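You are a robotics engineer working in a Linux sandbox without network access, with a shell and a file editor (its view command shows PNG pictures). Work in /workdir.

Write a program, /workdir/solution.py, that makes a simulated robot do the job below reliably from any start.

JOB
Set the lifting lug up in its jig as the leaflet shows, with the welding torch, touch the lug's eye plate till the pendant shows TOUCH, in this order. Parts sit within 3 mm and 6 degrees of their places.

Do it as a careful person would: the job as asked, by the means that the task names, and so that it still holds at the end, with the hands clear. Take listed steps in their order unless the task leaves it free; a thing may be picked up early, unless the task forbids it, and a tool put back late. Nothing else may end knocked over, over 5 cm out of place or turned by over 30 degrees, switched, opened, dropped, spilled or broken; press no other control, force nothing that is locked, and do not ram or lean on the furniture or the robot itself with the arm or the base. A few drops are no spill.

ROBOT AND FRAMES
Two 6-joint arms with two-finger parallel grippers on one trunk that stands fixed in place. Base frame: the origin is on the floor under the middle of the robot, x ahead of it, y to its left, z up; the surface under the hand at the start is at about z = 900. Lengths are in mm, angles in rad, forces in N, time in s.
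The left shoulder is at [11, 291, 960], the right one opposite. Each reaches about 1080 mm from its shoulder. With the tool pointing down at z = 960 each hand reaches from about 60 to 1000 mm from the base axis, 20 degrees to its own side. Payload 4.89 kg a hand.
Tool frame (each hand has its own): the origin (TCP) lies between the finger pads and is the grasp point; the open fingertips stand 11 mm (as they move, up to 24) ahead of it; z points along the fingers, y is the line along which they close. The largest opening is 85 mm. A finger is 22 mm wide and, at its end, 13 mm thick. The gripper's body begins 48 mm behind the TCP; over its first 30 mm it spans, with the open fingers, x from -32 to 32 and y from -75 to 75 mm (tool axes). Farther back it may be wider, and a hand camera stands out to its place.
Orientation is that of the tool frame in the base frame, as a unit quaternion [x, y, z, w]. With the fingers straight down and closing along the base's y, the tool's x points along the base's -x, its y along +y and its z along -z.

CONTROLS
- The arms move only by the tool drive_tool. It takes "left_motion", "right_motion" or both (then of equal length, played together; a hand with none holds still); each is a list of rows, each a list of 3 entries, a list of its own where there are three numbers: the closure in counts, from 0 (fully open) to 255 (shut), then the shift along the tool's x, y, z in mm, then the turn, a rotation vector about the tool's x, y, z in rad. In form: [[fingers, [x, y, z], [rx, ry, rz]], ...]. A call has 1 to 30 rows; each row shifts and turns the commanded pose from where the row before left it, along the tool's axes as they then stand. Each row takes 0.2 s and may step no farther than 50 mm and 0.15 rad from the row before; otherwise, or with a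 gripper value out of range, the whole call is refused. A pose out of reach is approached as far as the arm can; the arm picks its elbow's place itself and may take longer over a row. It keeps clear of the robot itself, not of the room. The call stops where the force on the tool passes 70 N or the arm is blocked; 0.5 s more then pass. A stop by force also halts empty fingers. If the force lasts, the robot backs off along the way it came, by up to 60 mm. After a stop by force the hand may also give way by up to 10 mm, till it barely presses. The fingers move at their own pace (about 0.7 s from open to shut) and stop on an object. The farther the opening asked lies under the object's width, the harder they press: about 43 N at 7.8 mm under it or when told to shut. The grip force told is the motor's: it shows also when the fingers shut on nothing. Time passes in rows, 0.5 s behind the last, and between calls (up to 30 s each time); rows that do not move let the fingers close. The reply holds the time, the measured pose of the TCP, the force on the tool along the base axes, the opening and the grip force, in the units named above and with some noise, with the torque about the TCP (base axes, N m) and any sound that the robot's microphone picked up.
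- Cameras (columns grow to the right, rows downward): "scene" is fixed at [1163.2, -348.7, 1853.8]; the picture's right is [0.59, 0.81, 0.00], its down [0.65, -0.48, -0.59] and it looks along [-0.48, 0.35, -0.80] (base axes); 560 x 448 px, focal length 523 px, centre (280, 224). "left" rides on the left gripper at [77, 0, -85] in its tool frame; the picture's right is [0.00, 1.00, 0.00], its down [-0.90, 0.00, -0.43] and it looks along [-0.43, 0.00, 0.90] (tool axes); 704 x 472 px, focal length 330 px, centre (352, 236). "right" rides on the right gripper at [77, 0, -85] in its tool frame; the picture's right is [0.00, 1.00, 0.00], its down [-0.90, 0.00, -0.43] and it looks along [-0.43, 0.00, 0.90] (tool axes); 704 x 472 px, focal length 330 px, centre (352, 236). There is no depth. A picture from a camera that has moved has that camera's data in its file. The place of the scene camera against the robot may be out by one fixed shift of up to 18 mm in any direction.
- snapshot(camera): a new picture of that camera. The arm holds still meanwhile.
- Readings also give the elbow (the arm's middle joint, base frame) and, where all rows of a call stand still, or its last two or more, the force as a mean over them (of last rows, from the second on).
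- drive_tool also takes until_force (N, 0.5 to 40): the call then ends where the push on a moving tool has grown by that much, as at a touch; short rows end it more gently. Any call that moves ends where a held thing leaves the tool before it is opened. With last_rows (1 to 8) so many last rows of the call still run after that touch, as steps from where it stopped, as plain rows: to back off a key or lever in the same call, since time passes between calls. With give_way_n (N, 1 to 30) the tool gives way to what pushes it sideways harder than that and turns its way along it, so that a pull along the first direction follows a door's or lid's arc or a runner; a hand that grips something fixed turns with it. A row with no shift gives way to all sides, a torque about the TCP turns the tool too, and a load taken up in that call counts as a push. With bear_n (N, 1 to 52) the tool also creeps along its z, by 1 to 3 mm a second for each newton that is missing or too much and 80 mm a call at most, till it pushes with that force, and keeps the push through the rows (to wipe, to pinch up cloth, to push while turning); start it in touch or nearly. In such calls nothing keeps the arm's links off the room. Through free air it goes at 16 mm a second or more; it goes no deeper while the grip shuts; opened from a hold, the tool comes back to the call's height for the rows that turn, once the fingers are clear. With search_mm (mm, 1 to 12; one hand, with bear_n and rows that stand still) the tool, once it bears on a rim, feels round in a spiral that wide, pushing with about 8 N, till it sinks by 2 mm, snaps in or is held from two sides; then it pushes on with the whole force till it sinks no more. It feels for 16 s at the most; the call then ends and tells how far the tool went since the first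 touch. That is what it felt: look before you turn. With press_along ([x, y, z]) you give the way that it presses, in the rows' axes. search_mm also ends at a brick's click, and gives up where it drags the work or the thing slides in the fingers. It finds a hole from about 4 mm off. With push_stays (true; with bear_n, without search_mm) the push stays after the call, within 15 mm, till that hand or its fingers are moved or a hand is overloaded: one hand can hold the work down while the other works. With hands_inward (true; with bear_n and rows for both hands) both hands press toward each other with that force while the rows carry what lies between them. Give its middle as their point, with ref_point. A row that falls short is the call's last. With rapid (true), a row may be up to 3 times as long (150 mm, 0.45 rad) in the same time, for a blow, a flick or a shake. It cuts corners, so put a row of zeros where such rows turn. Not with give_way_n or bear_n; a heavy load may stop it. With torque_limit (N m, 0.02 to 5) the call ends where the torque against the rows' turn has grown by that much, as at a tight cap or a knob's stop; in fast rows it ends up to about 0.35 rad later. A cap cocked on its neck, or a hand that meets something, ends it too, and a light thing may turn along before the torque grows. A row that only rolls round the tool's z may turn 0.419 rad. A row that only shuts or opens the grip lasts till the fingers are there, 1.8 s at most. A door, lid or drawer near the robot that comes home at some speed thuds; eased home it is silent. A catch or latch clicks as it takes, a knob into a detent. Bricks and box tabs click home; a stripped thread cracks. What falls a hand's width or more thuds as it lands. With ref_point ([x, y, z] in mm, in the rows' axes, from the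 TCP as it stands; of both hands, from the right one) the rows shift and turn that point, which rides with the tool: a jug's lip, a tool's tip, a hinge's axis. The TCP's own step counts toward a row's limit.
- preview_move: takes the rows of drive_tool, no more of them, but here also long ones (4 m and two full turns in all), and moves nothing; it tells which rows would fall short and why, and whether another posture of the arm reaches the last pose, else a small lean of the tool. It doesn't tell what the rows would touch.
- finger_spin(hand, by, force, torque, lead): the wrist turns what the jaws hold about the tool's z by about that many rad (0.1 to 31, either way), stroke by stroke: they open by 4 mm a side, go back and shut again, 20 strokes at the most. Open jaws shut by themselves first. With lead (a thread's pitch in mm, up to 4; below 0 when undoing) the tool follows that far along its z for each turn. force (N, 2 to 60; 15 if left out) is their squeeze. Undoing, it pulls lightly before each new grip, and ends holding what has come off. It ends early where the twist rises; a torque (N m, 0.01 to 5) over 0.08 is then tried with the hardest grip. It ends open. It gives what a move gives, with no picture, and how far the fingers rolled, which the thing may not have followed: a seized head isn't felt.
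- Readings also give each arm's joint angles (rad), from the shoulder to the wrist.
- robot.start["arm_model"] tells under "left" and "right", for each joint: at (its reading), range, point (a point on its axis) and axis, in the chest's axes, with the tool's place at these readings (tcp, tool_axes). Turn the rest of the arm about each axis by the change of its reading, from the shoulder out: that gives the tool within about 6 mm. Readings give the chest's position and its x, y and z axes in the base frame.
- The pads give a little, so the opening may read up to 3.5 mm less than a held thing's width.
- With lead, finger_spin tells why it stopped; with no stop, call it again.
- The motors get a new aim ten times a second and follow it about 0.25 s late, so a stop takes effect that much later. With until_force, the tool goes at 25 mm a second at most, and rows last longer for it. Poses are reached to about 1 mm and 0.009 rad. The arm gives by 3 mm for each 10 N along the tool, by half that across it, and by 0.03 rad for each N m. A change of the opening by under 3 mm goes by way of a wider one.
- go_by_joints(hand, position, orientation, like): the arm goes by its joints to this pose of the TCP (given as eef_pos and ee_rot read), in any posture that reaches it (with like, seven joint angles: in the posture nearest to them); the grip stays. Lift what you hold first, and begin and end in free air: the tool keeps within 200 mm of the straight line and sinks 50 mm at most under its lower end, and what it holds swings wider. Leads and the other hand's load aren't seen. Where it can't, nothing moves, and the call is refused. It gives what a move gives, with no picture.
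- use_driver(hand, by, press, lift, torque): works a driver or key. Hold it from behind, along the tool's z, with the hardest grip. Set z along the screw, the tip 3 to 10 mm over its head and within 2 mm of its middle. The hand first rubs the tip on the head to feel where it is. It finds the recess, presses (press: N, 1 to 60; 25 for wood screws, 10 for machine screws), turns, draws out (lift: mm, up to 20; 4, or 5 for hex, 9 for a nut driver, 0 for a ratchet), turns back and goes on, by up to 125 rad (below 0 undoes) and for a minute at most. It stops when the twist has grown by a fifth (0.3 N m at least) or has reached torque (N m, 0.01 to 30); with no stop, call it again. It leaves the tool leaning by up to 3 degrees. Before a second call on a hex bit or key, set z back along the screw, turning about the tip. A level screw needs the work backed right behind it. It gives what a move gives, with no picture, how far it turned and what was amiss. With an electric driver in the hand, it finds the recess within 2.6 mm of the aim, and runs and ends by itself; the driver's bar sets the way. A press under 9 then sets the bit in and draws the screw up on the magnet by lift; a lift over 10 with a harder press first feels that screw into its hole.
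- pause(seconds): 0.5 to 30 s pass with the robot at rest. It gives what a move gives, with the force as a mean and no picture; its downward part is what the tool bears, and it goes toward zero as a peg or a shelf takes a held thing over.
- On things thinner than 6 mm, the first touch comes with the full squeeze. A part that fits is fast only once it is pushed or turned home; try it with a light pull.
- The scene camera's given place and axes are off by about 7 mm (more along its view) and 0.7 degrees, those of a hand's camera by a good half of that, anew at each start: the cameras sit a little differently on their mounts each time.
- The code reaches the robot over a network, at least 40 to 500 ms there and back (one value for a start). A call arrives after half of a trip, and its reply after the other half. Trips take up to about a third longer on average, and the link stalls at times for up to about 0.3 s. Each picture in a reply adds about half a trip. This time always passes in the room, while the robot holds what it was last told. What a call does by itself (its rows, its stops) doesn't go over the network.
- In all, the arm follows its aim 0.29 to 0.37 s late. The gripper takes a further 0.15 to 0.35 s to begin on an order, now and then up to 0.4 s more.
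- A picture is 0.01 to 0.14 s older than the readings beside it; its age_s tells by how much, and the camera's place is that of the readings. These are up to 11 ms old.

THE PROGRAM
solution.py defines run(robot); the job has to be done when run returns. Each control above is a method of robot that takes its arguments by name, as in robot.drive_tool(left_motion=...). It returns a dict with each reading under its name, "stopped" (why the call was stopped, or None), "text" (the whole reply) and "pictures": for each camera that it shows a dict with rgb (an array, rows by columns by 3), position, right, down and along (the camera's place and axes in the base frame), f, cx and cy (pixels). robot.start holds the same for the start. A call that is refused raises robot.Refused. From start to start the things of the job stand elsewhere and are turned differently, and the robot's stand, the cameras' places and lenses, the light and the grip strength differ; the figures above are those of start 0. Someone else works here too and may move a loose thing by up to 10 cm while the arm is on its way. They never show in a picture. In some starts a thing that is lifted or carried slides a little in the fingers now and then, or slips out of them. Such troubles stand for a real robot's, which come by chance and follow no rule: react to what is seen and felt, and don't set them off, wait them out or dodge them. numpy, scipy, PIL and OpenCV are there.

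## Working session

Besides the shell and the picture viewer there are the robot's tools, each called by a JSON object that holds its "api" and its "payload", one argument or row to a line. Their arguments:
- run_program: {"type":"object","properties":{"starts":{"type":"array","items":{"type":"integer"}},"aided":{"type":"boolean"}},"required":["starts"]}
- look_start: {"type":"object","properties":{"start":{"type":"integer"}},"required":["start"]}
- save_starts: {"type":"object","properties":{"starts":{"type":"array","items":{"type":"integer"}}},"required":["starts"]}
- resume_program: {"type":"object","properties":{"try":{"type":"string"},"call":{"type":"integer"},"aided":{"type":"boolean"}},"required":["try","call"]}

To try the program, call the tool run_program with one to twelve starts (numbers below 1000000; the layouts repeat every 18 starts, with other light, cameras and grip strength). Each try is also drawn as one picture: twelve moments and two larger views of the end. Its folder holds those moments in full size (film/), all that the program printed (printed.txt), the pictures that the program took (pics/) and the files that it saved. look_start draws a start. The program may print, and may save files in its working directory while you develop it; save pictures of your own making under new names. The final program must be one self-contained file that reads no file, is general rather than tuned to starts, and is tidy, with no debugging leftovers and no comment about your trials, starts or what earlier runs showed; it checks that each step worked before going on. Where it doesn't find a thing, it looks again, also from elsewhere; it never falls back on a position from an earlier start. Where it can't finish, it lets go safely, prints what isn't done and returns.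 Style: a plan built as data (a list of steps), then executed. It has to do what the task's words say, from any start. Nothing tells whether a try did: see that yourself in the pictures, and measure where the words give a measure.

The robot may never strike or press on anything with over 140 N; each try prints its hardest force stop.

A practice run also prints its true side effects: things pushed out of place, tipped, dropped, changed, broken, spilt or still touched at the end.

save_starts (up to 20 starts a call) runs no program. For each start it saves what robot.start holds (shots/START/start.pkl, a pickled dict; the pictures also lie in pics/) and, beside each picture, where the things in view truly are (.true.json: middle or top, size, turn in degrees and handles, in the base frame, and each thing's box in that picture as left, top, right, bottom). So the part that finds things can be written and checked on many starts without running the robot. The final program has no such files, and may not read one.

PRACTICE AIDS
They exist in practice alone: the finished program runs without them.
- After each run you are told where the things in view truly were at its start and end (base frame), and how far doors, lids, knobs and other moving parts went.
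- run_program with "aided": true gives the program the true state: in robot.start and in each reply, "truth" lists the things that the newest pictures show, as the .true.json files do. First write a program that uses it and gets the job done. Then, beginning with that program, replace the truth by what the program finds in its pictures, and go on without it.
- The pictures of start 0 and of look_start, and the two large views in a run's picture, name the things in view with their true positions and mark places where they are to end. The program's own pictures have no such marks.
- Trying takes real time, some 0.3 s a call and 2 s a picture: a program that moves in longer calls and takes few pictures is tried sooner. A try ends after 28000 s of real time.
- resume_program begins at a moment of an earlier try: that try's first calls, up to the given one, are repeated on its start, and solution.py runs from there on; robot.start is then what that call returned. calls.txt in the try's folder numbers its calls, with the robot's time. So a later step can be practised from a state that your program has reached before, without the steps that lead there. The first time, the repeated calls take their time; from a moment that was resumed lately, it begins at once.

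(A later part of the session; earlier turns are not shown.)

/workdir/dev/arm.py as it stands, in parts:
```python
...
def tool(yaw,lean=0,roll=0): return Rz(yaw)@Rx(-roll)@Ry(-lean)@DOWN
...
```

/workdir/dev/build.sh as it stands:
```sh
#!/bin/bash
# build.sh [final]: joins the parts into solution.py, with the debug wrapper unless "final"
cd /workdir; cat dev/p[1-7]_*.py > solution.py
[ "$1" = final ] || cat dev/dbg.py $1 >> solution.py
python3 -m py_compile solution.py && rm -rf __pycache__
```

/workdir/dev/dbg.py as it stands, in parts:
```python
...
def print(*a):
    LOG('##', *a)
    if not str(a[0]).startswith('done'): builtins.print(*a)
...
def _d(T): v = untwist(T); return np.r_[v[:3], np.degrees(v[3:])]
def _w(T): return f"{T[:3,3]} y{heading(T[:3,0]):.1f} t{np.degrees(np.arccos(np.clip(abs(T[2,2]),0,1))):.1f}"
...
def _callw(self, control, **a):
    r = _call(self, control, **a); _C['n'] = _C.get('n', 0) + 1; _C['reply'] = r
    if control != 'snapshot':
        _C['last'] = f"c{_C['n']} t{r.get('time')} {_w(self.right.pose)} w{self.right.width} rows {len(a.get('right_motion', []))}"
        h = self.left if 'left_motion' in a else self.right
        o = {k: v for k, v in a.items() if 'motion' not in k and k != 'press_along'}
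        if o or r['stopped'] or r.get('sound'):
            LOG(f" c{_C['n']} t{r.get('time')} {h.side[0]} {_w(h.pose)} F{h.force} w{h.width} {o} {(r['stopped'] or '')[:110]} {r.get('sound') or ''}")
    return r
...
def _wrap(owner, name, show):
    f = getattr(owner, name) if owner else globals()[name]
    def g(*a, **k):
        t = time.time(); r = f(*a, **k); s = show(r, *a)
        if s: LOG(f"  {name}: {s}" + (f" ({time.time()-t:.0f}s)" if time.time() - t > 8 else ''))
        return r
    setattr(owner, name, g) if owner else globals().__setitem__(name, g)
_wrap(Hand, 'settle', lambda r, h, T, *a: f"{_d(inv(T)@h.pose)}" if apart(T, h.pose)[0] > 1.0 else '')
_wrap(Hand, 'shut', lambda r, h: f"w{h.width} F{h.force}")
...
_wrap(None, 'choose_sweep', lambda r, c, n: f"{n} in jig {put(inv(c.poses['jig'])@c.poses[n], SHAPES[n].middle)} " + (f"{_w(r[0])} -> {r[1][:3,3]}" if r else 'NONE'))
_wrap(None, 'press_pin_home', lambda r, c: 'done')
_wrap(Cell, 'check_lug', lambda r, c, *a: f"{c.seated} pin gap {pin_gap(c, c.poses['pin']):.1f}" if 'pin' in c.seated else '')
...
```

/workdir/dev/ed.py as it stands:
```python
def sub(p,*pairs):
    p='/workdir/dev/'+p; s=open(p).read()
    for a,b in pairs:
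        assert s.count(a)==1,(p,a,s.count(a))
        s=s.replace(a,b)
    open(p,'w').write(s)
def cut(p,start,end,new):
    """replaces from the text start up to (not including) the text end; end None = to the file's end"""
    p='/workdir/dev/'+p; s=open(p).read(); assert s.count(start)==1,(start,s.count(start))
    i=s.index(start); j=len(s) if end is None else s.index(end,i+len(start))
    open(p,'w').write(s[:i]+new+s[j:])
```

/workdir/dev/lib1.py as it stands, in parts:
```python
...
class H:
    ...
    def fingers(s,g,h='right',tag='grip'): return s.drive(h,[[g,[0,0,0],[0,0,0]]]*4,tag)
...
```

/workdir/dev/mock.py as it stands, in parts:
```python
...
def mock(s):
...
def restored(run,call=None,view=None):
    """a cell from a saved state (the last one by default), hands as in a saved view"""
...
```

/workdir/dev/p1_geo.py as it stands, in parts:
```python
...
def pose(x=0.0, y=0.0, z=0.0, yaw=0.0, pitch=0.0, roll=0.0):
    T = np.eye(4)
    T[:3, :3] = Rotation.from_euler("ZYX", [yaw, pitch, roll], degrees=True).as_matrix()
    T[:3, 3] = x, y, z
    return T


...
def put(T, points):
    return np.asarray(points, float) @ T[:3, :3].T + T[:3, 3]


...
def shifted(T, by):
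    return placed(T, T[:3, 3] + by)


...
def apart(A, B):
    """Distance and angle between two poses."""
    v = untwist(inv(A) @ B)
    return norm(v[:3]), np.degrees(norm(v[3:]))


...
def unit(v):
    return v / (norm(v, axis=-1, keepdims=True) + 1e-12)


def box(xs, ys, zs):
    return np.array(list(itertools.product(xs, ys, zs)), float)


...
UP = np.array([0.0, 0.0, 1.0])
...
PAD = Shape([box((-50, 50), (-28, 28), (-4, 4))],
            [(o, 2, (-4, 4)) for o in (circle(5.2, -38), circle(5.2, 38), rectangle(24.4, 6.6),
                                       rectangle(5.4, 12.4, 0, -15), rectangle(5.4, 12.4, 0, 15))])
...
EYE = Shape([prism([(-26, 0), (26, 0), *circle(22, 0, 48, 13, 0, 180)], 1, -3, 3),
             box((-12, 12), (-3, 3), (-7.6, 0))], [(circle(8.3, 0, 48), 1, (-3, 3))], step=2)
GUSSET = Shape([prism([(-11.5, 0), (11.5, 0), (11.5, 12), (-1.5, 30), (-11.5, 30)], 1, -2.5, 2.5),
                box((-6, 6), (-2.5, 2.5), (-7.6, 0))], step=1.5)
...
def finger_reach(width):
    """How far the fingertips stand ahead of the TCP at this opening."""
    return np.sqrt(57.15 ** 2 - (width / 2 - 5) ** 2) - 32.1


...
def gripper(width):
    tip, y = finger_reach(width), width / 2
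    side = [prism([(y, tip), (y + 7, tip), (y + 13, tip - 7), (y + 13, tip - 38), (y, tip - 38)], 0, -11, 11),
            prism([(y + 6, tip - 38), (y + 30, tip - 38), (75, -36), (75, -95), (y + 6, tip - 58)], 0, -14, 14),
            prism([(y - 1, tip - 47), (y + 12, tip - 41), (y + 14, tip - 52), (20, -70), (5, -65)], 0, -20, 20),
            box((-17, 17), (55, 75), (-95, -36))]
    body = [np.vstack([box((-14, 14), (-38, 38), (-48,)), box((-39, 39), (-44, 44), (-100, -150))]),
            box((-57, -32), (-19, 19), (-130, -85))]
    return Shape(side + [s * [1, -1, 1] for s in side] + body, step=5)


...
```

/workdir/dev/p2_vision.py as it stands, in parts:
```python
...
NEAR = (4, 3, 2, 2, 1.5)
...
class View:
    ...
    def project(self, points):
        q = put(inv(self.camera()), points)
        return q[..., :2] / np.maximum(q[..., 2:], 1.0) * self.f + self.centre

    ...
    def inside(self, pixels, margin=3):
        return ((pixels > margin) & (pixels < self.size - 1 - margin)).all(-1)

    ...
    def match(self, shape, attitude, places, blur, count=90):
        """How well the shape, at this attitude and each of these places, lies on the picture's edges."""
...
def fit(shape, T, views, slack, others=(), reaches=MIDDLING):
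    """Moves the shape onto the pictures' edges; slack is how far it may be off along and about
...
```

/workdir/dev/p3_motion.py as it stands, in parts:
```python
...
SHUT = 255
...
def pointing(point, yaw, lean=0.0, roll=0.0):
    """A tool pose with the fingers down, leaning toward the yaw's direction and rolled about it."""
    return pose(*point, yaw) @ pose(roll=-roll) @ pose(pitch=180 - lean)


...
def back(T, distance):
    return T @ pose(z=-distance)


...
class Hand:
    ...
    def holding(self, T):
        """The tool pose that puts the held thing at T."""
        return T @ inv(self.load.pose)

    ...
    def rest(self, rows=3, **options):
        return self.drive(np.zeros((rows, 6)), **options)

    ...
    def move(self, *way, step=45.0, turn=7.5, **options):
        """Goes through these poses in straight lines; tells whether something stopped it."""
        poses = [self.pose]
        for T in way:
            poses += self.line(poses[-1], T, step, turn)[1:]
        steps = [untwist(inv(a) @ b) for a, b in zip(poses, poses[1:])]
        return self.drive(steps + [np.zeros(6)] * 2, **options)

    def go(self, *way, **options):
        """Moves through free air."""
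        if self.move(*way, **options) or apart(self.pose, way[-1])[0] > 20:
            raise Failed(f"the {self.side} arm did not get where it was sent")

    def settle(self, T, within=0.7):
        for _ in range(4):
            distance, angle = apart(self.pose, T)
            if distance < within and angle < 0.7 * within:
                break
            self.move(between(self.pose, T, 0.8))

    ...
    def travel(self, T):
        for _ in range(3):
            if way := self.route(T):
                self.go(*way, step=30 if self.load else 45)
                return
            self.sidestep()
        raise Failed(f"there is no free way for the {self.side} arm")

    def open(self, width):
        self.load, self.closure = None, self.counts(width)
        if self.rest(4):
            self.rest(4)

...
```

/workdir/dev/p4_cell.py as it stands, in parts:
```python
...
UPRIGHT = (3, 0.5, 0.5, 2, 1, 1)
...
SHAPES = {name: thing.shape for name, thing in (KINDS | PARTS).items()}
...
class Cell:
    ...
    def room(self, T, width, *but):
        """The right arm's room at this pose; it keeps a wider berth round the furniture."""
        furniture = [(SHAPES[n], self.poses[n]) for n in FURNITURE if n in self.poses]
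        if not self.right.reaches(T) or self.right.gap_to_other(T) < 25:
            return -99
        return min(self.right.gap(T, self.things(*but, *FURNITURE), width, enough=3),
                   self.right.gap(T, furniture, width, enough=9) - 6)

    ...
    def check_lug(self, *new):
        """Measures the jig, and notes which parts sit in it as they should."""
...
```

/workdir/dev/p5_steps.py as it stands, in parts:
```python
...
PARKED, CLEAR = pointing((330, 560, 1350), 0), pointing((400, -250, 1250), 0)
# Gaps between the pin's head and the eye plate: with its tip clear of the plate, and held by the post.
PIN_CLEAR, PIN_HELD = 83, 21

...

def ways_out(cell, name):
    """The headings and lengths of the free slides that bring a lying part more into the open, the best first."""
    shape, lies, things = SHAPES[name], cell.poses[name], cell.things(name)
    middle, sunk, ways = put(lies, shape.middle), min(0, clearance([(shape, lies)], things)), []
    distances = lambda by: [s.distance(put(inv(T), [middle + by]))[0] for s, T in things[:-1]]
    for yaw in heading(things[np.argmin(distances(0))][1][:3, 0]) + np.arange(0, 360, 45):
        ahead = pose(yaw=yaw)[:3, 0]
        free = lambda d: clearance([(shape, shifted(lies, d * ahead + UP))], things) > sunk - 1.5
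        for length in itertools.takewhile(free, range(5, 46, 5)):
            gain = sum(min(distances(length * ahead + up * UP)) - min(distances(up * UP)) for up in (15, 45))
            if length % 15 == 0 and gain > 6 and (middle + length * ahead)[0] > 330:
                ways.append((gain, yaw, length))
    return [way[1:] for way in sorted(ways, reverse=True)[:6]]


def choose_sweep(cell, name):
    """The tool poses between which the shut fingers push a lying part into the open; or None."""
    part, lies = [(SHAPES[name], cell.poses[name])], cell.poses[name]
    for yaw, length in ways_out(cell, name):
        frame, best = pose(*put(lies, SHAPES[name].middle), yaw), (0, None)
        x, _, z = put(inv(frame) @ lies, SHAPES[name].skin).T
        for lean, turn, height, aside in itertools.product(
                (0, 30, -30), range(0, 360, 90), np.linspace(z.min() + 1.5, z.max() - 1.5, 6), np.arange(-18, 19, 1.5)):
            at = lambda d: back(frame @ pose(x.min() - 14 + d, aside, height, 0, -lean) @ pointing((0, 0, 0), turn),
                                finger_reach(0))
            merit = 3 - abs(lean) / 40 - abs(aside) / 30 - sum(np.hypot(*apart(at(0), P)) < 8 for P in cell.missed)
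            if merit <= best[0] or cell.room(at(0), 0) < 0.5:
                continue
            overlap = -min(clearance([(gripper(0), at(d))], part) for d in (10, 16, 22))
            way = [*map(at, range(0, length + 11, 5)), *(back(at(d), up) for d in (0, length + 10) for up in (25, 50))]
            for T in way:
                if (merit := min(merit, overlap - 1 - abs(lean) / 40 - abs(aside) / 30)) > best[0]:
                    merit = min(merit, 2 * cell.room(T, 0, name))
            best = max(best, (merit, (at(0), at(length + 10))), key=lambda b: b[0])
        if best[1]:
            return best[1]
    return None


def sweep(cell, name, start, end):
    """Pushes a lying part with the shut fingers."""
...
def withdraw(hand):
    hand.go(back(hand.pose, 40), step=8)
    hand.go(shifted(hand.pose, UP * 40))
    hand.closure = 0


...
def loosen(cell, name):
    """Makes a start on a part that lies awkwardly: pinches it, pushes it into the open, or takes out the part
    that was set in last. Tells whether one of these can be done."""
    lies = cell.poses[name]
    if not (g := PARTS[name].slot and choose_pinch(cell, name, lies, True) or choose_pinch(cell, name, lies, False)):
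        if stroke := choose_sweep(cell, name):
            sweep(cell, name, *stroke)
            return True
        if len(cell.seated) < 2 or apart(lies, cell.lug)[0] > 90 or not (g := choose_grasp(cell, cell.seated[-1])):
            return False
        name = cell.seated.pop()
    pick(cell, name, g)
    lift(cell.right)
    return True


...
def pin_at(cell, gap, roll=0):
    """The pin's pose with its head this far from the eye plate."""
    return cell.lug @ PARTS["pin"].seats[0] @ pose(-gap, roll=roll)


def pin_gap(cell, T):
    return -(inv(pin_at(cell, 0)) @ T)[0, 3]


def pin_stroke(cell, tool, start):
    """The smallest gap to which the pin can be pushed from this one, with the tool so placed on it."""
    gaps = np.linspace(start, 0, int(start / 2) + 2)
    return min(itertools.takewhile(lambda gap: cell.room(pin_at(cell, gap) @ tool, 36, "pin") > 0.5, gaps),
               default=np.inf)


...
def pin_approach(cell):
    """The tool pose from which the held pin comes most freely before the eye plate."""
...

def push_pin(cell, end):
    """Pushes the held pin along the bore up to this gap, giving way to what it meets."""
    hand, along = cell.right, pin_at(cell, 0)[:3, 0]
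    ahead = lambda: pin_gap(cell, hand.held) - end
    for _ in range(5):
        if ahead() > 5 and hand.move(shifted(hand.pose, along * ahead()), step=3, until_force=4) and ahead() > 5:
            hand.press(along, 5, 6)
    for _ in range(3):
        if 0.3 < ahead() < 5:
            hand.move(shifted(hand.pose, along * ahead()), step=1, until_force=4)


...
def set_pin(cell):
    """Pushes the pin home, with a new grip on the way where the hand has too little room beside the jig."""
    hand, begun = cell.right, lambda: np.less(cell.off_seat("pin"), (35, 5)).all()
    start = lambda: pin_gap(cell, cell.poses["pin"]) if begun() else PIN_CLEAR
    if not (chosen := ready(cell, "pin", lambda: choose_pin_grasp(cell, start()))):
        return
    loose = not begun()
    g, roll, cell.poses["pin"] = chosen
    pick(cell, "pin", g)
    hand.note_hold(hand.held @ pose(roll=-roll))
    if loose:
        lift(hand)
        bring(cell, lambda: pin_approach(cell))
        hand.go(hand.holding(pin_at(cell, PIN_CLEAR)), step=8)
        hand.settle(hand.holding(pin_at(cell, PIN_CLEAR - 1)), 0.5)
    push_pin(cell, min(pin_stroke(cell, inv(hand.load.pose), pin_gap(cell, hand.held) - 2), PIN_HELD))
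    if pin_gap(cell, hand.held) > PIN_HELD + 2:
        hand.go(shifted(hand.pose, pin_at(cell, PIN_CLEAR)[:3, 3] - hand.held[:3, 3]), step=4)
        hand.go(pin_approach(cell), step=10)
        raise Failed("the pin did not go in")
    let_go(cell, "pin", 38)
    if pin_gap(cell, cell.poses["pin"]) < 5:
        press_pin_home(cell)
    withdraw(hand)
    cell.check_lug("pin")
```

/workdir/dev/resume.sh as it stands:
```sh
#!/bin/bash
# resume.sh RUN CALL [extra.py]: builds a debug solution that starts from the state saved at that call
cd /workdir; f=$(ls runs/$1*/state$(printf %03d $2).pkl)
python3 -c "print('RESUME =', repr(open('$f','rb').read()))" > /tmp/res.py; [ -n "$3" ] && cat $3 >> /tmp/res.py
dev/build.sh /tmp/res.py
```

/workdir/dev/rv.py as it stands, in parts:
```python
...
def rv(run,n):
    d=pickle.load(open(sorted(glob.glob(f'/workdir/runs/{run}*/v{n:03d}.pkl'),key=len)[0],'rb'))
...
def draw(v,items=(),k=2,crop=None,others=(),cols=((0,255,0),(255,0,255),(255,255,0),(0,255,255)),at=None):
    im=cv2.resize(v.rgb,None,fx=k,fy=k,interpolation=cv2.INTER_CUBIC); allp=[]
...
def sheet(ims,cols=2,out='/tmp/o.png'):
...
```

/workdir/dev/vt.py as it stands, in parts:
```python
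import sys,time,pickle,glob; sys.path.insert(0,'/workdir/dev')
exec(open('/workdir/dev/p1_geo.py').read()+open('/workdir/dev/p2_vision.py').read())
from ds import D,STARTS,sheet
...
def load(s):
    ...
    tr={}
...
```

```bash
cd /workdir; cat > /tmp/e.py <<'E'
exec(open('dev/ed.py').read())
sub('p1_geo.py',("box((-14, 14), (-38, 38), (-48,))","box((-11, 11), (-38, 38), (-48,))"))
sub('p5_steps.py',
("""# Gaps between the pin's head and the eye plate: with its tip clear of the plate, and held by the post.
PIN_CLEAR, PIN_HELD = 83, 21""","""# Gaps between the pin's head and the eye plate: with its tip clear of the plate, through it, and held by the post.
PIN_CLEAR, PIN_THROUGH, PIN_HELD = 83, 64, 21"""),
('''def ways_out(cell, name):''','''def ways_out(cell, name, longest):'''),
("range(5, 46, 5)):","range(5, longest + 1, 5)):"),
("""                ways.append((gain, yaw, length))""","""                ways.append((min(gain, 50) - length / 20, yaw, length))"""),
("for yaw, length in ways_out(cell, name):","for yaw, length in ways_out(cell, name, 45):"),
('''def choose_sweep(cell, name):''','''def choose_drag(cell, name):
    """The tool poses between which the shut fingers, set on a flat part, draw it into the open; or None."""
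    shape, lies = SHAPES[name], cell.poses[name]
    heights = put(lies, shape.skin)[:, 2]
    top = np.r_[put(lies, shape.middle)[:2], heights.max()]
    ways = ways_out(cell, name, 90) if np.ptp(heights) < 9 else []
    for (yaw, length), turn in itertools.product(ways, (0, 180, 90, -90, 45, -45, 135, -135)):
        at = lambda d: back(pointing(top + d * pose(yaw=yaw)[:3, 0], yaw + turn), finger_reach(0))
        way = [*map(at, range(0, length + 1, 5)), *(back(at(d), up) for d in (0, length) for up in (25, 50))]
        if all(apart(at(0), P)[0] > 4 for P in cell.missed) and all(cell.room(T, 0, name) > 1 for T in way):
            return at(0), at(length)
    return None


def drag(cell, name, start, end):
    """Draws a flat part along under the shut fingers."""
    hand = cell.right
    cell.missed.append(start)
    hand.closure = SHUT
    hand.travel(back(start, 70))
    hand.move(back(start, 10), step=4, until_force=4)
    if hand.move(back(start, -3), step=1, until_force=3) and apart(hand.pose, start)[0] < 3.5:
        hand.move(shifted(hand.pose, (end - start)[:3, 3]), step=3, bear_n=4)
        cell.poses[name] = shifted(cell.poses[name], (hand.pose - start)[:3, 3] * [1, 1, 0])
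    withdraw(hand)


def choose_sweep(cell, name):'''),
("""pinches it, pushes it into the open, or takes out the part""","""pinches it, slides it into the open, or takes out the part"""),
("""        if stroke := choose_sweep(cell, name):
            sweep(cell, name, *stroke)
            return True
""","""        for choose, slide in ((choose_drag, drag), (choose_sweep, sweep)):
            if stroke := choose(cell, name):
                slide(cell, name, *stroke)
                return True
"""),
('''def push_pin(cell, end):''','''def thread_pin(cell):
    """Eases the held pin through the eye plate, which stands loose, and tells whether it went. It shifts the way
    that the rim pushes it; where its tip meets the plate's face, it tries higher and lower."""
    hand, along = cell.right, pin_at(cell, 0)[:3, 0]
    hand.settle(hand.holding(pin_at(cell, PIN_CLEAR - 1)), 0.5)
    hand.rest(5)
    free, blindly = hand.force, itertools.cycle((-2, 4, -6, 8, -4))
    for _ in range(10):
        ahead = pin_gap(cell, hand.held) - PIN_THROUGH
        caught = hand.move(shifted(hand.pose, along * ahead), step=1, until_force=2.5)
        hand.rest(5)
        push = np.cross(along, np.cross(hand.force - free, along))
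        if not caught and norm(push) < 0.7:
            break
        aside = 0.8 * unit(push) if norm(push) > 0.7 or ahead < 10 else next(blindly) * UP
        hand.move(shifted(hand.pose, aside - 3 * caught * along), step=1)
    return not caught


def push_pin(cell, end):'''),
("""        hand.settle(hand.holding(pin_at(cell, PIN_CLEAR - 1)), 0.5)
    push_pin(cell, min(pin_stroke(cell, inv(hand.load.pose), pin_gap(cell, hand.held) - 2), PIN_HELD))
""","""    if not loose or thread_pin(cell):
        push_pin(cell, min(pin_stroke(cell, inv(hand.load.pose), pin_gap(cell, hand.held) - 2), PIN_HELD))
"""),
("""        hand.go(pin_approach(cell), step=10)
        raise""","""        hand.go(pin_approach(cell), step=10)
        cell.check_lug()
        raise"""),
)
sub('dbg.py',("_wrap(None, 'press_pin_home'","""_wrap(None, 'choose_drag', lambda r, c, n: f"{n} " + (f"{_w(r[0])} -> {r[1][:3,3]}" if r else 'NONE'))
_wrap(None, 'thread_pin', lambda r, c: f"{r} off {_d(inv(pin_at(c, PIN_THROUGH))@c.right.held)[:3]}")
_wrap(None, 'press_pin_home'"""),
("        if o or r['stopped'] or r.get('sound'):","        if o or r['stopped'] or r.get('sound') or _C.get('all'):"),
("_wrap(Hand, 'settle',","""_thread = thread_pin
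def thread_pin(c):
    _C['all'] = 1
    try: return _thread(c)
    finally: _C['all'] = 0
_wrap(Hand, 'settle',"""))
E
python3 /tmp/e.py; cat > /tmp/a.py <<'E'
exec(open('dev/mock.py').read())
c=restored('038_start431',182,46)
t=time.time();print(ways_out(c,'outer gusset',90)); print(choose_drag(c,'outer gusset'),time.time()-t)
E
python3 /tmp/a.py
```

```text
[(np.float64(44.82827086934782), 90), (np.float64(44.82827086934782), 75), (np.float64(44.82827086934782), 60), (np.float64(44.82827086934782), 45), (np.float64(179.82827086934782), 75), (np.float64(179.82827086934782), 60)]
(array([[  0.7,  -0.7,  -0. , 544.4],
       [ -0.7,  -0.7,   0. ,  -3.2],
       [ -0. ,   0. ,  -1. , 929.8],
       [  0. ,   0. ,   0. ,   1. ]]), array([[  0.7,  -0.7,  -0. , 608.2],
       [ -0.7,  -0.7,   0. ,  60.3],
       [ -0. ,   0. ,  -1. , 929.8],
       [  0. ,   0. ,   0. ,   1. ]])) 1.257925271987915
```

```bash
cd /workdir; dev/resume.sh 038_start431 182
```

```text
(no output)
```

{"api": "resume_program", "payload": {
  "try": "038_start431",
  "call": 182
}}

```text
start 431: the program ran to its end; ended at 5469 s after 987 calls; force stops 0; side effects: lg lug on the floor; lg gusset0 on the floor; picture: runs/039_start431/film.png
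truly, at the start (base frame, mm): lug jig middle [501.0, 117.0, 946.0], turned -105.0 degrees; slotted pad middle [457.0, -118.0, 918.0], turned -111.0 degrees; eye plate middle [583.0, -205.0, 949.0], turned -90.0 degrees; gusset middle [583.0, -52.0, 929.0], turned 0.0 degrees; gusset middle [583.0, -112.0, 929.0], turned 0.0 degrees; locating pin middle [511.0, -214.0, 930.0], turned -90.0 degrees; welding torch middle [904.0, 188.0, 917.0], turned 118.0 degrees; parts board middle [535.0, -150.0, 915.0], turned -90.0 degrees; arc enable button middle [682.0, -224.0, 961.0], slid to -0.0 (shut 0.0, open 2.0); clear button middle [683.0, -259.0, 963.0], slid to -0.0 (shut 0.0, open 2.0); gas test button middle [685.0, -294.0, 961.0], slid to -0.0 (shut 0.0, open 2.0); voltage trim knob middle [722.0, -214.0, 971.0], turned to -0.0 degrees (shut -90.0, open 90.0); leaflet middle [535.0, 455.0, 1033.0], turned -90.0 degrees; wire jog button middle [686.0, -329.0, 961.0], slid to -0.0 (shut 0.0, open 2.0); steel base plate middle [690.0, 253.0, 905.0], turned -90.0 degrees; upright steel tab middle [732.0, 245.0, 929.0], turned -90.0 degrees
truly, at the end (base frame, mm): lug jig middle [501.0, 117.0, 946.0], turned -105.0 degrees; slotted pad middle [491.0, 120.0, 920.0], turned 75.0 degrees; eye plate middle [529.0, 518.0, 8.0], turned -57.0 degrees; gusset middle [451.0, -191.0, 2.0], turned -174.0 degrees; gusset middle [505.0, 116.0, 936.0], turned -15.0 degrees; locating pin middle [510.0, -218.0, 930.0], turned -91.0 degrees; welding torch middle [904.0, 188.0, 917.0], turned 118.0 degrees; parts board middle [535.0, -153.0, 915.0], turned -91.0 degrees; clear button middle [683.0, -259.0, 963.0], slid to -0.0 (shut 0.0, open 2.0); arc enable button middle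 [682.0, -224.0, 961.0], slid to -0.0 (shut 0.0, open 2.0); gas test button middle [685.0, -294.0, 961.0], slid to -0.0 (shut 0.0, open 2.0); wire jog button middle [686.0, -329.0, 961.0], slid to -0.0 (shut 0.0, open 2.0); voltage trim knob middle [722.0, -214.0, 971.0], turned to -0.0 degrees (shut -90.0, open 90.0); leaflet middle [534.0, 458.0, 1033.0], turned -90.0 degrees; jog direction switch middle [727.0, -330.0, 964.0], turned to -12.0 degrees (shut -12.0, open 12.0)
truly, parts that move: arc enable button slides from 0 (shut) to 2 (open) mm: -0 at the start, -0 to -0 on the way, -0 at the end; clear button slides from 0 (shut) to 2 (open) mm: -0 at the start, -0 to -0 on the way, -0 at the end; gas test button slides from 0 (shut) to 2 (open) mm: -0 at the start, -0 to -0 on the way, -0 at the end; voltage trim knob turns from -90 (shut) to 90 (open) degrees: -0 at the start, -0 to -0 on the way, -0 at the end; wire jog button slides from 0 (shut) to 2 (open) mm: -0 at the start, -0 to -0 on the way, -0 at the end; pendant power switch turns from -12 (shut) to 12 (open) degrees: 12 at the start, 12 to 12 on the way, 12 at the end; jog direction switch turns from -12 (shut) to 12 (open) degrees: -12 at the start, -12 to -12 on the way, -12 at the end; emergency stop button slides from 0 (shut) to 5 (open) mm: 0 at the start, 0 to 0 on the way, 0 at the end
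trouble (stand a gusset on the other side): the thing slipped out of the fingers
trouble (stand a gusset on the other side): the thing slipped out of the fingers
trouble (stand the eye plate in the long slot): the eye plate lies so that it cannot be taken
trouble (stand the eye plate in the long slot): the thing slipped out of the fingers
trouble (stand the eye plate in the long slot): the eye plate was not found
trouble (stand the eye plate in the long slot): the eye plate lies so that it cannot be taken
trouble (stand the eye plate in the long slot): the eye plate lies so that it cannot be taken
trouble (stand the eye plate in the long slot): the eye plate was not found
trouble (stand the eye plate in the long slot): the eye plate is no longer where it was
trouble (stand the eye plate in the long slot): the right hand did not catch hold
trouble (stand the eye plate in the long slot): the eye plate lies so that it cannot be taken
trouble (stand the eye plate in the long slot): the eye plate lies so that it cannot be taken
trouble (stand the eye plate in the long slot): the eye plate lies so that it cannot be taken
trouble (stand the eye plate in the long slot): the eye plate lies so that it cannot be taken
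not done: stand the eye plate in the long slot; stand a gusset on the other side; push the pin through the eye plate and the post; take the torch; touch the eye plate till the pendant shows TOUCH; put the torch back; look the lug over and take the hands clear
calls 1169 pics 382 real 8980 cpu 3791
```

```bash
cd /workdir; grep -n "## \|choose_\|examine\|changed_pl\|shut:\|insert:\|stand_in\|bear_n': 4" runs/039_start431/log.txt | sed -n 1,90p | cut -c1-190
```

```text
1:## outer gusset call 182 t478.3 cpu2
6:  examine: True [547.   -3.4 901.4] y32.0 t90.0 (34s)
7:  choose_grasp: NONE
8:  choose_pinch: outer gusset slot True NONE
9:  choose_pinch: outer gusset slot False w23/35 slant 0 [ -0.  -23.3   9.5 -69.3  69.3  69.3] cost 1.01
13:  shut: w22.8 F[-0.5 -0.1  0.4]
15:## trouble (stand a gusset on the other side): the thing slipped out of the fingers
16:## outer gusset call 200 t525.6 cpu7
24:  changed_places: 0 []
33:  examine: True [547.1  -4.8 901.4] y24.1 t90.0 (53s)
34:  choose_grasp: NONE
35:  choose_pinch: outer gusset slot True NONE
36:  choose_pinch: outer gusset slot False w23/35 slant 0 [ -0.  -23.3   9.5 -69.3  69.3  69.3] cost 1.01
40:  shut: w22.7 F[ 0.1 -0.9  1.6]
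41:## trouble (stand a gusset on the other side): the thing slipped out of the fingers
42:## outer gusset call 233 t636.8 cpu45
50:  changed_places: 0 []
59:  examine: True [550.5 -17.7 907.9] y21.9 t77.9 (52s)
60:  choose_grasp: NONE
61:  choose_pinch: outer gusset slot True NONE
62:  choose_pinch: outer gusset slot False w23/35 slant 14 [ -0.  -23.3   4.  -69.3  69.3  69.3] cost 1.19
67:  shut: w23.0 F[ 0.5 -0.6  0.1]
68:  stand_in_slot: False [550.8 -17.5 968.6] y22.1 t77.9
69:  choose_pinch: outer gusset slot True w23/35 slant 50 [  -0.   -22.6   20.9 -104.1  104.1   37.9] cost 1.51
70:  choose_spot: [740.4 -82.7 902.5] y30.0 t90.0
76:  examine: True [739.1 -84.7 901.6] y30.4 t90.0 (23s)
77:  choose_grasp: NONE
78:  choose_pinch: outer gusset slot True w23/35 slant 50 [  -0.   -22.6   20.9 -104.1  104.1   37.9] cost 1.51
82:  shut: w22.7 F[0.9 0.  1.6]
86:  stand_in_slot: False [ 581.6 -115.4  966.2] y0.6 t1.8 (12s)
87:  choose_pinch: outer gusset slot True NONE
88:  choose_pinch: outer gusset slot True w23/35 slant 50 [  -0.   -22.6   20.9 -104.1  104.1   37.9] cost 1.51
89:  choose_spot: [738.6 -79.8 903.7] y30.0 t81.3
99:  examine: True [737.4 -79.5 901.5] y30.7 t90.0 (26s)
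100:  choose_grasp: NONE
101:  choose_pinch: outer gusset slot True w23/35 slant 50 [  -0.   -22.6   20.9 -104.1  104.1   37.9] cost 1.51
106:  shut: w22.7 F[0.2 0.2 0.7]
113:  stand_in_slot: True [ 582.8 -115.3  925.2] y-0.4 t0.4 (35s)
118:  choose_grasp: outer gusset [ 9.5  0.  32.   0.  -0.   0. ] cost 0.00
122:  shut: w5.0 F[-0.4 -0.1 -0.4]
143:  insert: True [-0.2  3.8 12.9  0.   0.3 -0.2] (213s)
159:## eye plate call 377 t1081.0 cpu122
171:  changed_places: 8 [[567.5668269369279, 202.8094923019135, 903.0088259014797], [682.5668269369279, 197.8094923019135, 933.0088259014797], [772.5668269369279, 177.8094923019135, 933.0088
187:  examine: False  (56s)
203:  examine: False  (92s)
219:  examine: True [742.7 233.8 949.1] y169.6 t85.4 (97s)
220:  choose_grasp: NONE
221:  choose_pinch: eye plate slot True NONE
222:  choose_pinch: eye plate slot False NONE
223:  choose_drag: eye plate NONE
224:  choose_sweep: eye plate in jig [-143.2  211.4   53. ] [700.8 190.7 993.5] y-179.9 t30.0 -> [755.8 190.8 993.5] (13s)
234:  examine: False  (27s)
242:  changed_places: 5 [[791.358154496719, 229.15153686226193, 903.0088259014797], [566.358154496719, 204.15153686226193, 903.0088259014797], [591.358154496719, -125.84846313773807, 923.008
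257:  examine: False  (38s)
273:  examine: False  (92s)
290:  examine: False  (130s)
300:  examine: False  (32s)
307:  examine: False  (14s)
315:  examine: True [735.3 258.4 925.6] y-99.6 t84.9 (30s)
316:  choose_grasp: NONE
317:  choose_pinch: eye plate slot True NONE
318:  choose_pinch: eye plate slot False NONE
319:  choose_drag: eye plate NONE
320:  choose_sweep: eye plate in jig [-166.   199.7   29.8] NONE (28s)
321:## trouble (stand the eye plate in the long slot): the eye plate lies so that it cannot be taken
322:## eye plate call 460 t1524.0 cpu550
334:  changed_places: 3 [[565.3000717090397, 203.43995785975738, 903.0088259014797], [590.3000717090397, -126.56004214024262, 923.0088259014797], [450.3000717090397, 103.43995785975738, 903.
350:  examine: False  (54s)
367:  examine: False  (111s)
376:  examine: True [477.6 120.4 931. ] y-115.0 t74.2 (56s)
377:  choose_grasp: NONE
378:  choose_pinch: eye plate slot True NONE
379:  choose_pinch: eye plate slot False w47/59 slant 7 [  0.   20.3  31.4  61.9  61.9 -73.7] cost 1.08
383:  shut: w49.5 F[-0.4  0.6  0.2]
385:## trouble (stand the eye plate in the long slot): the thing slipped out of the fingers
386:## eye plate call 510 t1760.4 cpu668
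398:  changed_places: 8 [[429.52221009449346, 148.27054713410524, 903.0088259014797], [669.5222100944934, 188.27054713410524, 933.0088259014797], [769.5222100944934, 178.27054713410524, 933.
415:  examine: False  (73s)
431:  examine: False  (65s)
447:  examine: True [742.6 236.8 949.5] y168.7 t85.0 (66s)
448:  choose_grasp: NONE
449:  choose_pinch: eye plate slot True NONE
450:  choose_pinch: eye plate slot False NONE
451:  choose_drag: eye plate NONE
452:  choose_sweep: eye plate in jig [-146.7  210.4   53.5] [700.3 190.7 994.1] y90.1 t30.0 -> [755.3 190.7 994.1]
464:  examine: False  (29s)
472:  changed_places: 12 [[431.02802894535193, 147.0344003330398, 903.0088259014797], [791.0280289453519, 227.0344003330398, 903.0088259014797], [711.0280289453519, 237.0344003330398, 903.00
489:  examine: False  (95s)
504:  examine: False  (70s)
519:  examine: False  (68s)
```

View /workdir/runs/039_start431/film.png

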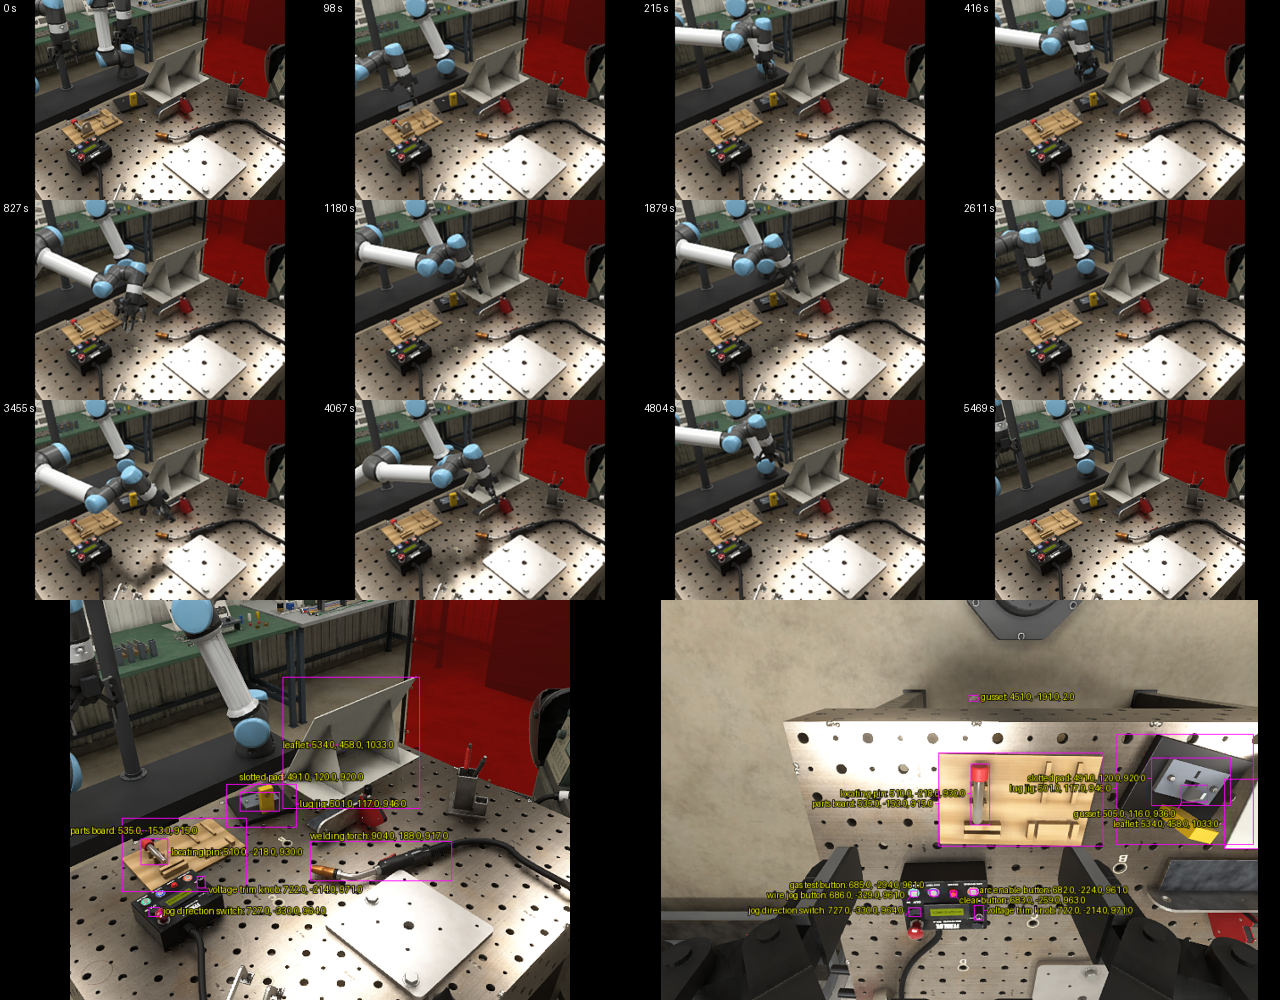

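```bash
cd /workdir; sed -n 113,160p runs/039_start431/log.txt | cut -c1-200; cat > /tmp/a.py <<'E'
exec(open('dev/rv.py').read())
import re
L=open('runs/039_start431/log.txt').read().split('\n')[113:160]
ns=[int(m.group(1)) for l in L if (m:=re.match(r' look (\d+)',l))]
print(ns)
ims=[]
for n in ns[2:8]:
    v=rv('039_start431',n); p=v.poses
    items=[(PAD,p['pad'])]+([(GUSSET,v.tool@v.d['load'][0][1])] if v.d['load'][0] else [])
    ims.append(draw(v,items,1.5,(500,420),at=v.project(p['pad'][:3,3]+[0,0,20])))
sheet(ims,3)
E
python3 /tmp/a.py
```

```text
  stand_in_slot: True [ 582.8 -115.3  925.2] y-0.4 t0.4 (35s)
 look 37 right call 322
 look 38 right call 324
  fit BOARD v[37, 38] 0.82 d[ 0.   0.2 -0.2 -0.  -0.  -0.1] -> [ 535.  -153.1  898.5] y-90.8 t0.1
  best GUSSET v[37, 38] 0.77 d[-0.3 -0.2  0.  -0.2  0.1 -0. ] -> [ 583.2 -115.9  916.4] y-0.8 t0.3
  choose_grasp: outer gusset [ 9.5  0.  32.   0.  -0.   0. ] cost 0.00
 look 39 right call 326
  fit GUSSET v[39] 0.77 d[-0.  -0.2 -0.  -0.   0.   0.1] -> [ 583.2 -116.1  916.4] y-0.7 t0.3
 c329 t938.1 r [ 592.2 -116.8  950.5] y179.5 t0.6 F[0.3 0.1 0.8] w19.6 {'until_force': 5}  
  shut: w5.0 F[-0.4 -0.1 -0.4]
 look 40 right call 335
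  fit GUSSET v[40] 0.79 d[ 0.1  0.3  0.2 -0.1  0.8 -0. ] -> [ 471.5  124.3 1009.3] y165.8 t0.9
  fit JIG v[40] 0.90 d[ 0.2 -0.2 -0.1 -0.1 -0.1 -0. ] -> [500.5 116.8 898.6] y-104.5 t0.2
  settle: [-1.1 -0.  -0.7  0.  -0.  -0.4]
 c336 t958.7 r [463.9 125.6 980.7] y-14.6 t0.1 F[-0.6  1.   0.4] w5.0 {'until_force': 4}  
 c338 t962.7 r [467.2 125.7 969. ] y-14.6 t0.1 F[ 0.4 -0.1  1.3] w5.0 {'until_force': 4} stopped in row 6 (right hand): the force on the tool changed by as much as was asked; the commanded pose now l 
 c341 t968.3 r [468.6 125.1 969.1] y-14.6 t0.1 F[-0.5 -0.3  0.3] w5.0 {'until_force': 4} stopped in row 6 (right hand): the force on the tool changed by as much as was asked; the commanded pose now l 
 c344 t974.1 r [466.6 125.6 968.9] y-14.6 t0.2 F[0.3 0.2 0.5] w5.0 {'until_force': 4} stopped in row 7 (right hand): the force on the tool changed by as much as was asked; the commanded pose now l 
 c349 t983.1 r [468.1 125.7 969.1] y-14.6 t0.2 F[-0.1  0.2  1. ] w5.0 {'until_force': 4} stopped in row 6 (right hand): the force on the tool changed by as much as was asked; the commanded pose now l 
 c350 t985.0 r [468.1 125.7 969. ] y-14.6 t0.2 F[ 0.3 -0.4  1.4] w5.0 {'until_force': 4} stopped in row 5 (right hand): the force on the tool changed by as much as was asked; the commanded pose now l 
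 c352 t989.5 r [467.3 122.3 971.1] y-14.6 t0.1 F[-0.1 -0.1  0.8] w5.0 {'until_force': 2.5}  
  hemmed_in: False (12s)
 c354 t1008.9 r [467.3 129.  968.9] y-14.6 t0.5 F[-4.  -1.6  8.6] w5.0 {'bear_n': 8, 'search_mm': 3}  
 c356 t1013.6 r [466.9 127.2 968.7] y-14.6 t0.6 F[ 0.2 -0.2  3. ] w5.0 {'until_force': 2.5}  
  hemmed_in: False (16s)
 c358 t1033.1 r [466.1 121.7 968.7] y-14.7 t0.4 F[2.4 0.2 7.7] w5.0 {'bear_n': 8, 'search_mm': 6}  
 c360 t1037.1 r [464.8 120.8 968.6] y-14.7 t0.3 F[-0.1  0.5  3.9] w5.0 {'until_force': 2.5} stopped in row 6 (right hand): the force on the tool changed by as much as was asked; the commanded pose now
  hemmed_in: True (14s)
 c362 t1041.9 r [466.7 121.8 968.7] y-14.7 t0.3 F[-1.3 -0.3  8.5] w5.0 {'bear_n': 8, 'give_way_n': 1.5}  
  feel_in: True [-0.2  3.8 12.9  0.   0.3 -0.2] (164s)
  insert: True [-0.2  3.8 12.9  0.   0.3 -0.2] (213s)
 look 41 right call 367
 look 42 right call 369
  fit JIG v[41, 42] 0.88 d[-0.1  0.  -0.1  0.  -0.  -0.1] -> [500.8 117.  898.7] y-104.6 t0.1
  fit PAD v[41, 42] 0.74 d[ 0.3 -0.1  0.8  0.1 -0.1 -0. ] -> [490.9 119.2 919.4] y-104.6 t0.2
  best PAD v[41, 42] 0.74 d[ 0.3 -0.1 -2.6  0.  -0.1 -0. ] -> [490.9 119.2 919.8] y-104.6 t0.2
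  fit EYE v[41, 42] 0.21 d[ 2.   0.  -0.2  0.2  0.1 -0.1] -> [490.4 117.3 923.3] y-104.6 t0.4
 look 43 right call 371
 look 44 right call 373
  fit EYE v[43, 44] 0.27 d[-0.3  0.1 -0.2  0.2 -0.  -0. ] -> [491.  119.6 923.2] y-104.6 t0.3
  fit GUSSET v[41, 42] 0.84 d[ 0.1 -0.1  0.  -0.1  0.2 -0. ] -> [505.5 115.3 923.5] y-14.6 t0.2
  fit GUSSET v[41, 42] 0.14 d[-0.6 -0.2  0.   1.5 -0.   0.1] -> [477.  123.  923.4] y165.5 t1.6
  best GUSSET v[41, 42] 0.15 d[ 0.  -0.1  0.   0.8 -0.   0. ] -> [476.4 123.1 927.2] y165.4 t0.9
 look 45 right call 375
 look 46 right call 377
  fit GUSSET v[45, 46] 0.20 d[-1.2 -0.1  0.   0.7  0.1  0.1] -> [477.6 122.8 923.4] y165.5 t0.9
## eye plate call 377 t1081.0 cpu122
 look 47 right call 379
[37, 38, 39, 40, 41, 42, 43, 44, 45, 46, 47]
```

View /tmp/o.png

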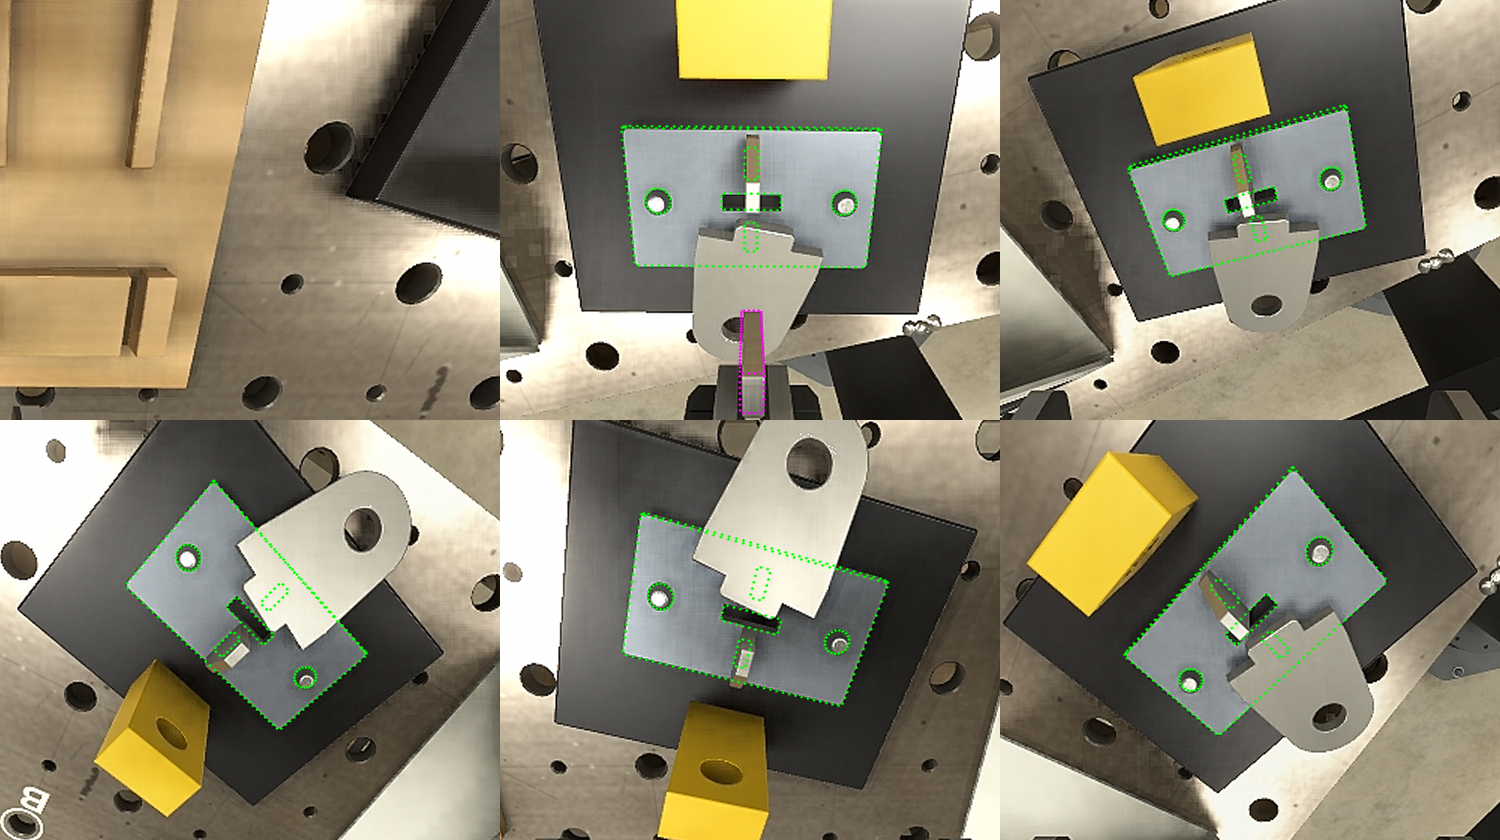

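```bash
cd /workdir; cat > /tmp/a.py <<'E'
exec(open('dev/rv.py').read())
ims=[]
for n in range(1,40):
    v=rv('039_start431',n); p=v.poses
    if 'eye plate' in p and v.inside(v.project(put(p['eye plate'],[0,0,25])),30):
        T,s=fit(EYE,p['eye plate'],[v],UPRIGHT,[],NEAR); print(n,round(s,2),end='; ')
        if len(ims)<8 and n in (1,2,3,4,5,6,7,8,9,10,20,30): ims.append(draw(v,[(EYE,p['eye plate'])],1,(330,300),at=v.project(p['pad'][:3,3]+[0,0,20])))
sheet(ims,4)
E
python3 /tmp/a.py; sed -n 171,219p runs/039_start431/log.txt | grep -v look | cut -c1-170 | tail -16
```

```text
1 0.27; 2 0.35; 3 0.18; 5 0.0; 7 0.3; 8 0.4; 10 0.47; 11 0.29; 13 0.29; 14 0.39; 16 0.34; 18 0.34; 19 0.32; 21 0.46; 24 0.32; 31 0.39; 36 0.38; 37 0.33;   refine: v[57, 58] 0.33 d[ 0.1  0.3 -1.   8.1 -1.7  2.1] mid [674.6 177.9 911.3] (0s)
  examine: False  (92s)
  refine: v[59, 60] -0.01 d[-6.7 -2.   2.2  5.1 22.3  1.8] mid [777.7 173.3 932.8] (1s)
  rummage: v[59, 60] 0.37[750. 200. 913.] 0.29[752. 208. 923.] 0.23[752. 149. 920.] 0.22[744. 181. 928.] (10s)
  refine: v[59, 60] 0.02 d[ -3.4  -8.3  -0.4 -12.4   2.7  -9. ] mid [751.1 199.4 910.8] (1s)
  refine: v[59, 60] 0.27 d[-1.1 -6.5  0.  -6.6  1.  -8.2] mid [752.6 208.8 919.8] (0s)
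  refine: v[59, 60] 0.02 d[ -3.4  -8.3  -0.4 -12.4   2.7  -9. ] mid [751.1 199.4 910.8] (0s)
  rummage: v[59, 60] 0.57[741. 181. 953.] 0.38[738. 196. 964.] 0.35[744. 183. 953.] 0.35[754. 195. 940.] (25s)
  refine: v[59, 60] 0.58 d[-0.1 -0.  -0.3 -0.   0.1  0. ] mid [741.4 181.6 953. ] (1s)
  refine: v[59, 60] 0.40 d[-5.4 -2.   4.8 -1.9  6.9  0.7] mid [737.2 199.9 966.5] (1s)
  refine: v[59, 60] 0.58 d[-0.   0.   0.1  0.   0.1  0. ] mid [741.4 181.6 953. ] (0s)
  rummage: v[59, 60] 0.63[741. 203. 953.] 0.59[741. 196. 953.] 0.58[741. 182. 953.] 0.56[741. 180. 953.] (20s)
  refine: v[59, 60] 0.62 d[ 0.3 -0.  -3.4 -0.   0.1  0. ] mid [741.4 206.2 952.9] (0s)
  refine: v[59, 60] 0.59 d[ 0.1  0.   0.   0.  -0.2 -0. ] mid [741.4 195.6 952.9] (0s)
  refine: v[59, 60] 0.62 d[ 0.3 -0.  -3.4 -0.   0.1  0. ] mid [741.4 206.2 952.9] (0s)
  examine: True [742.7 233.8 949.1] y169.6 t85.4 (97s)
```

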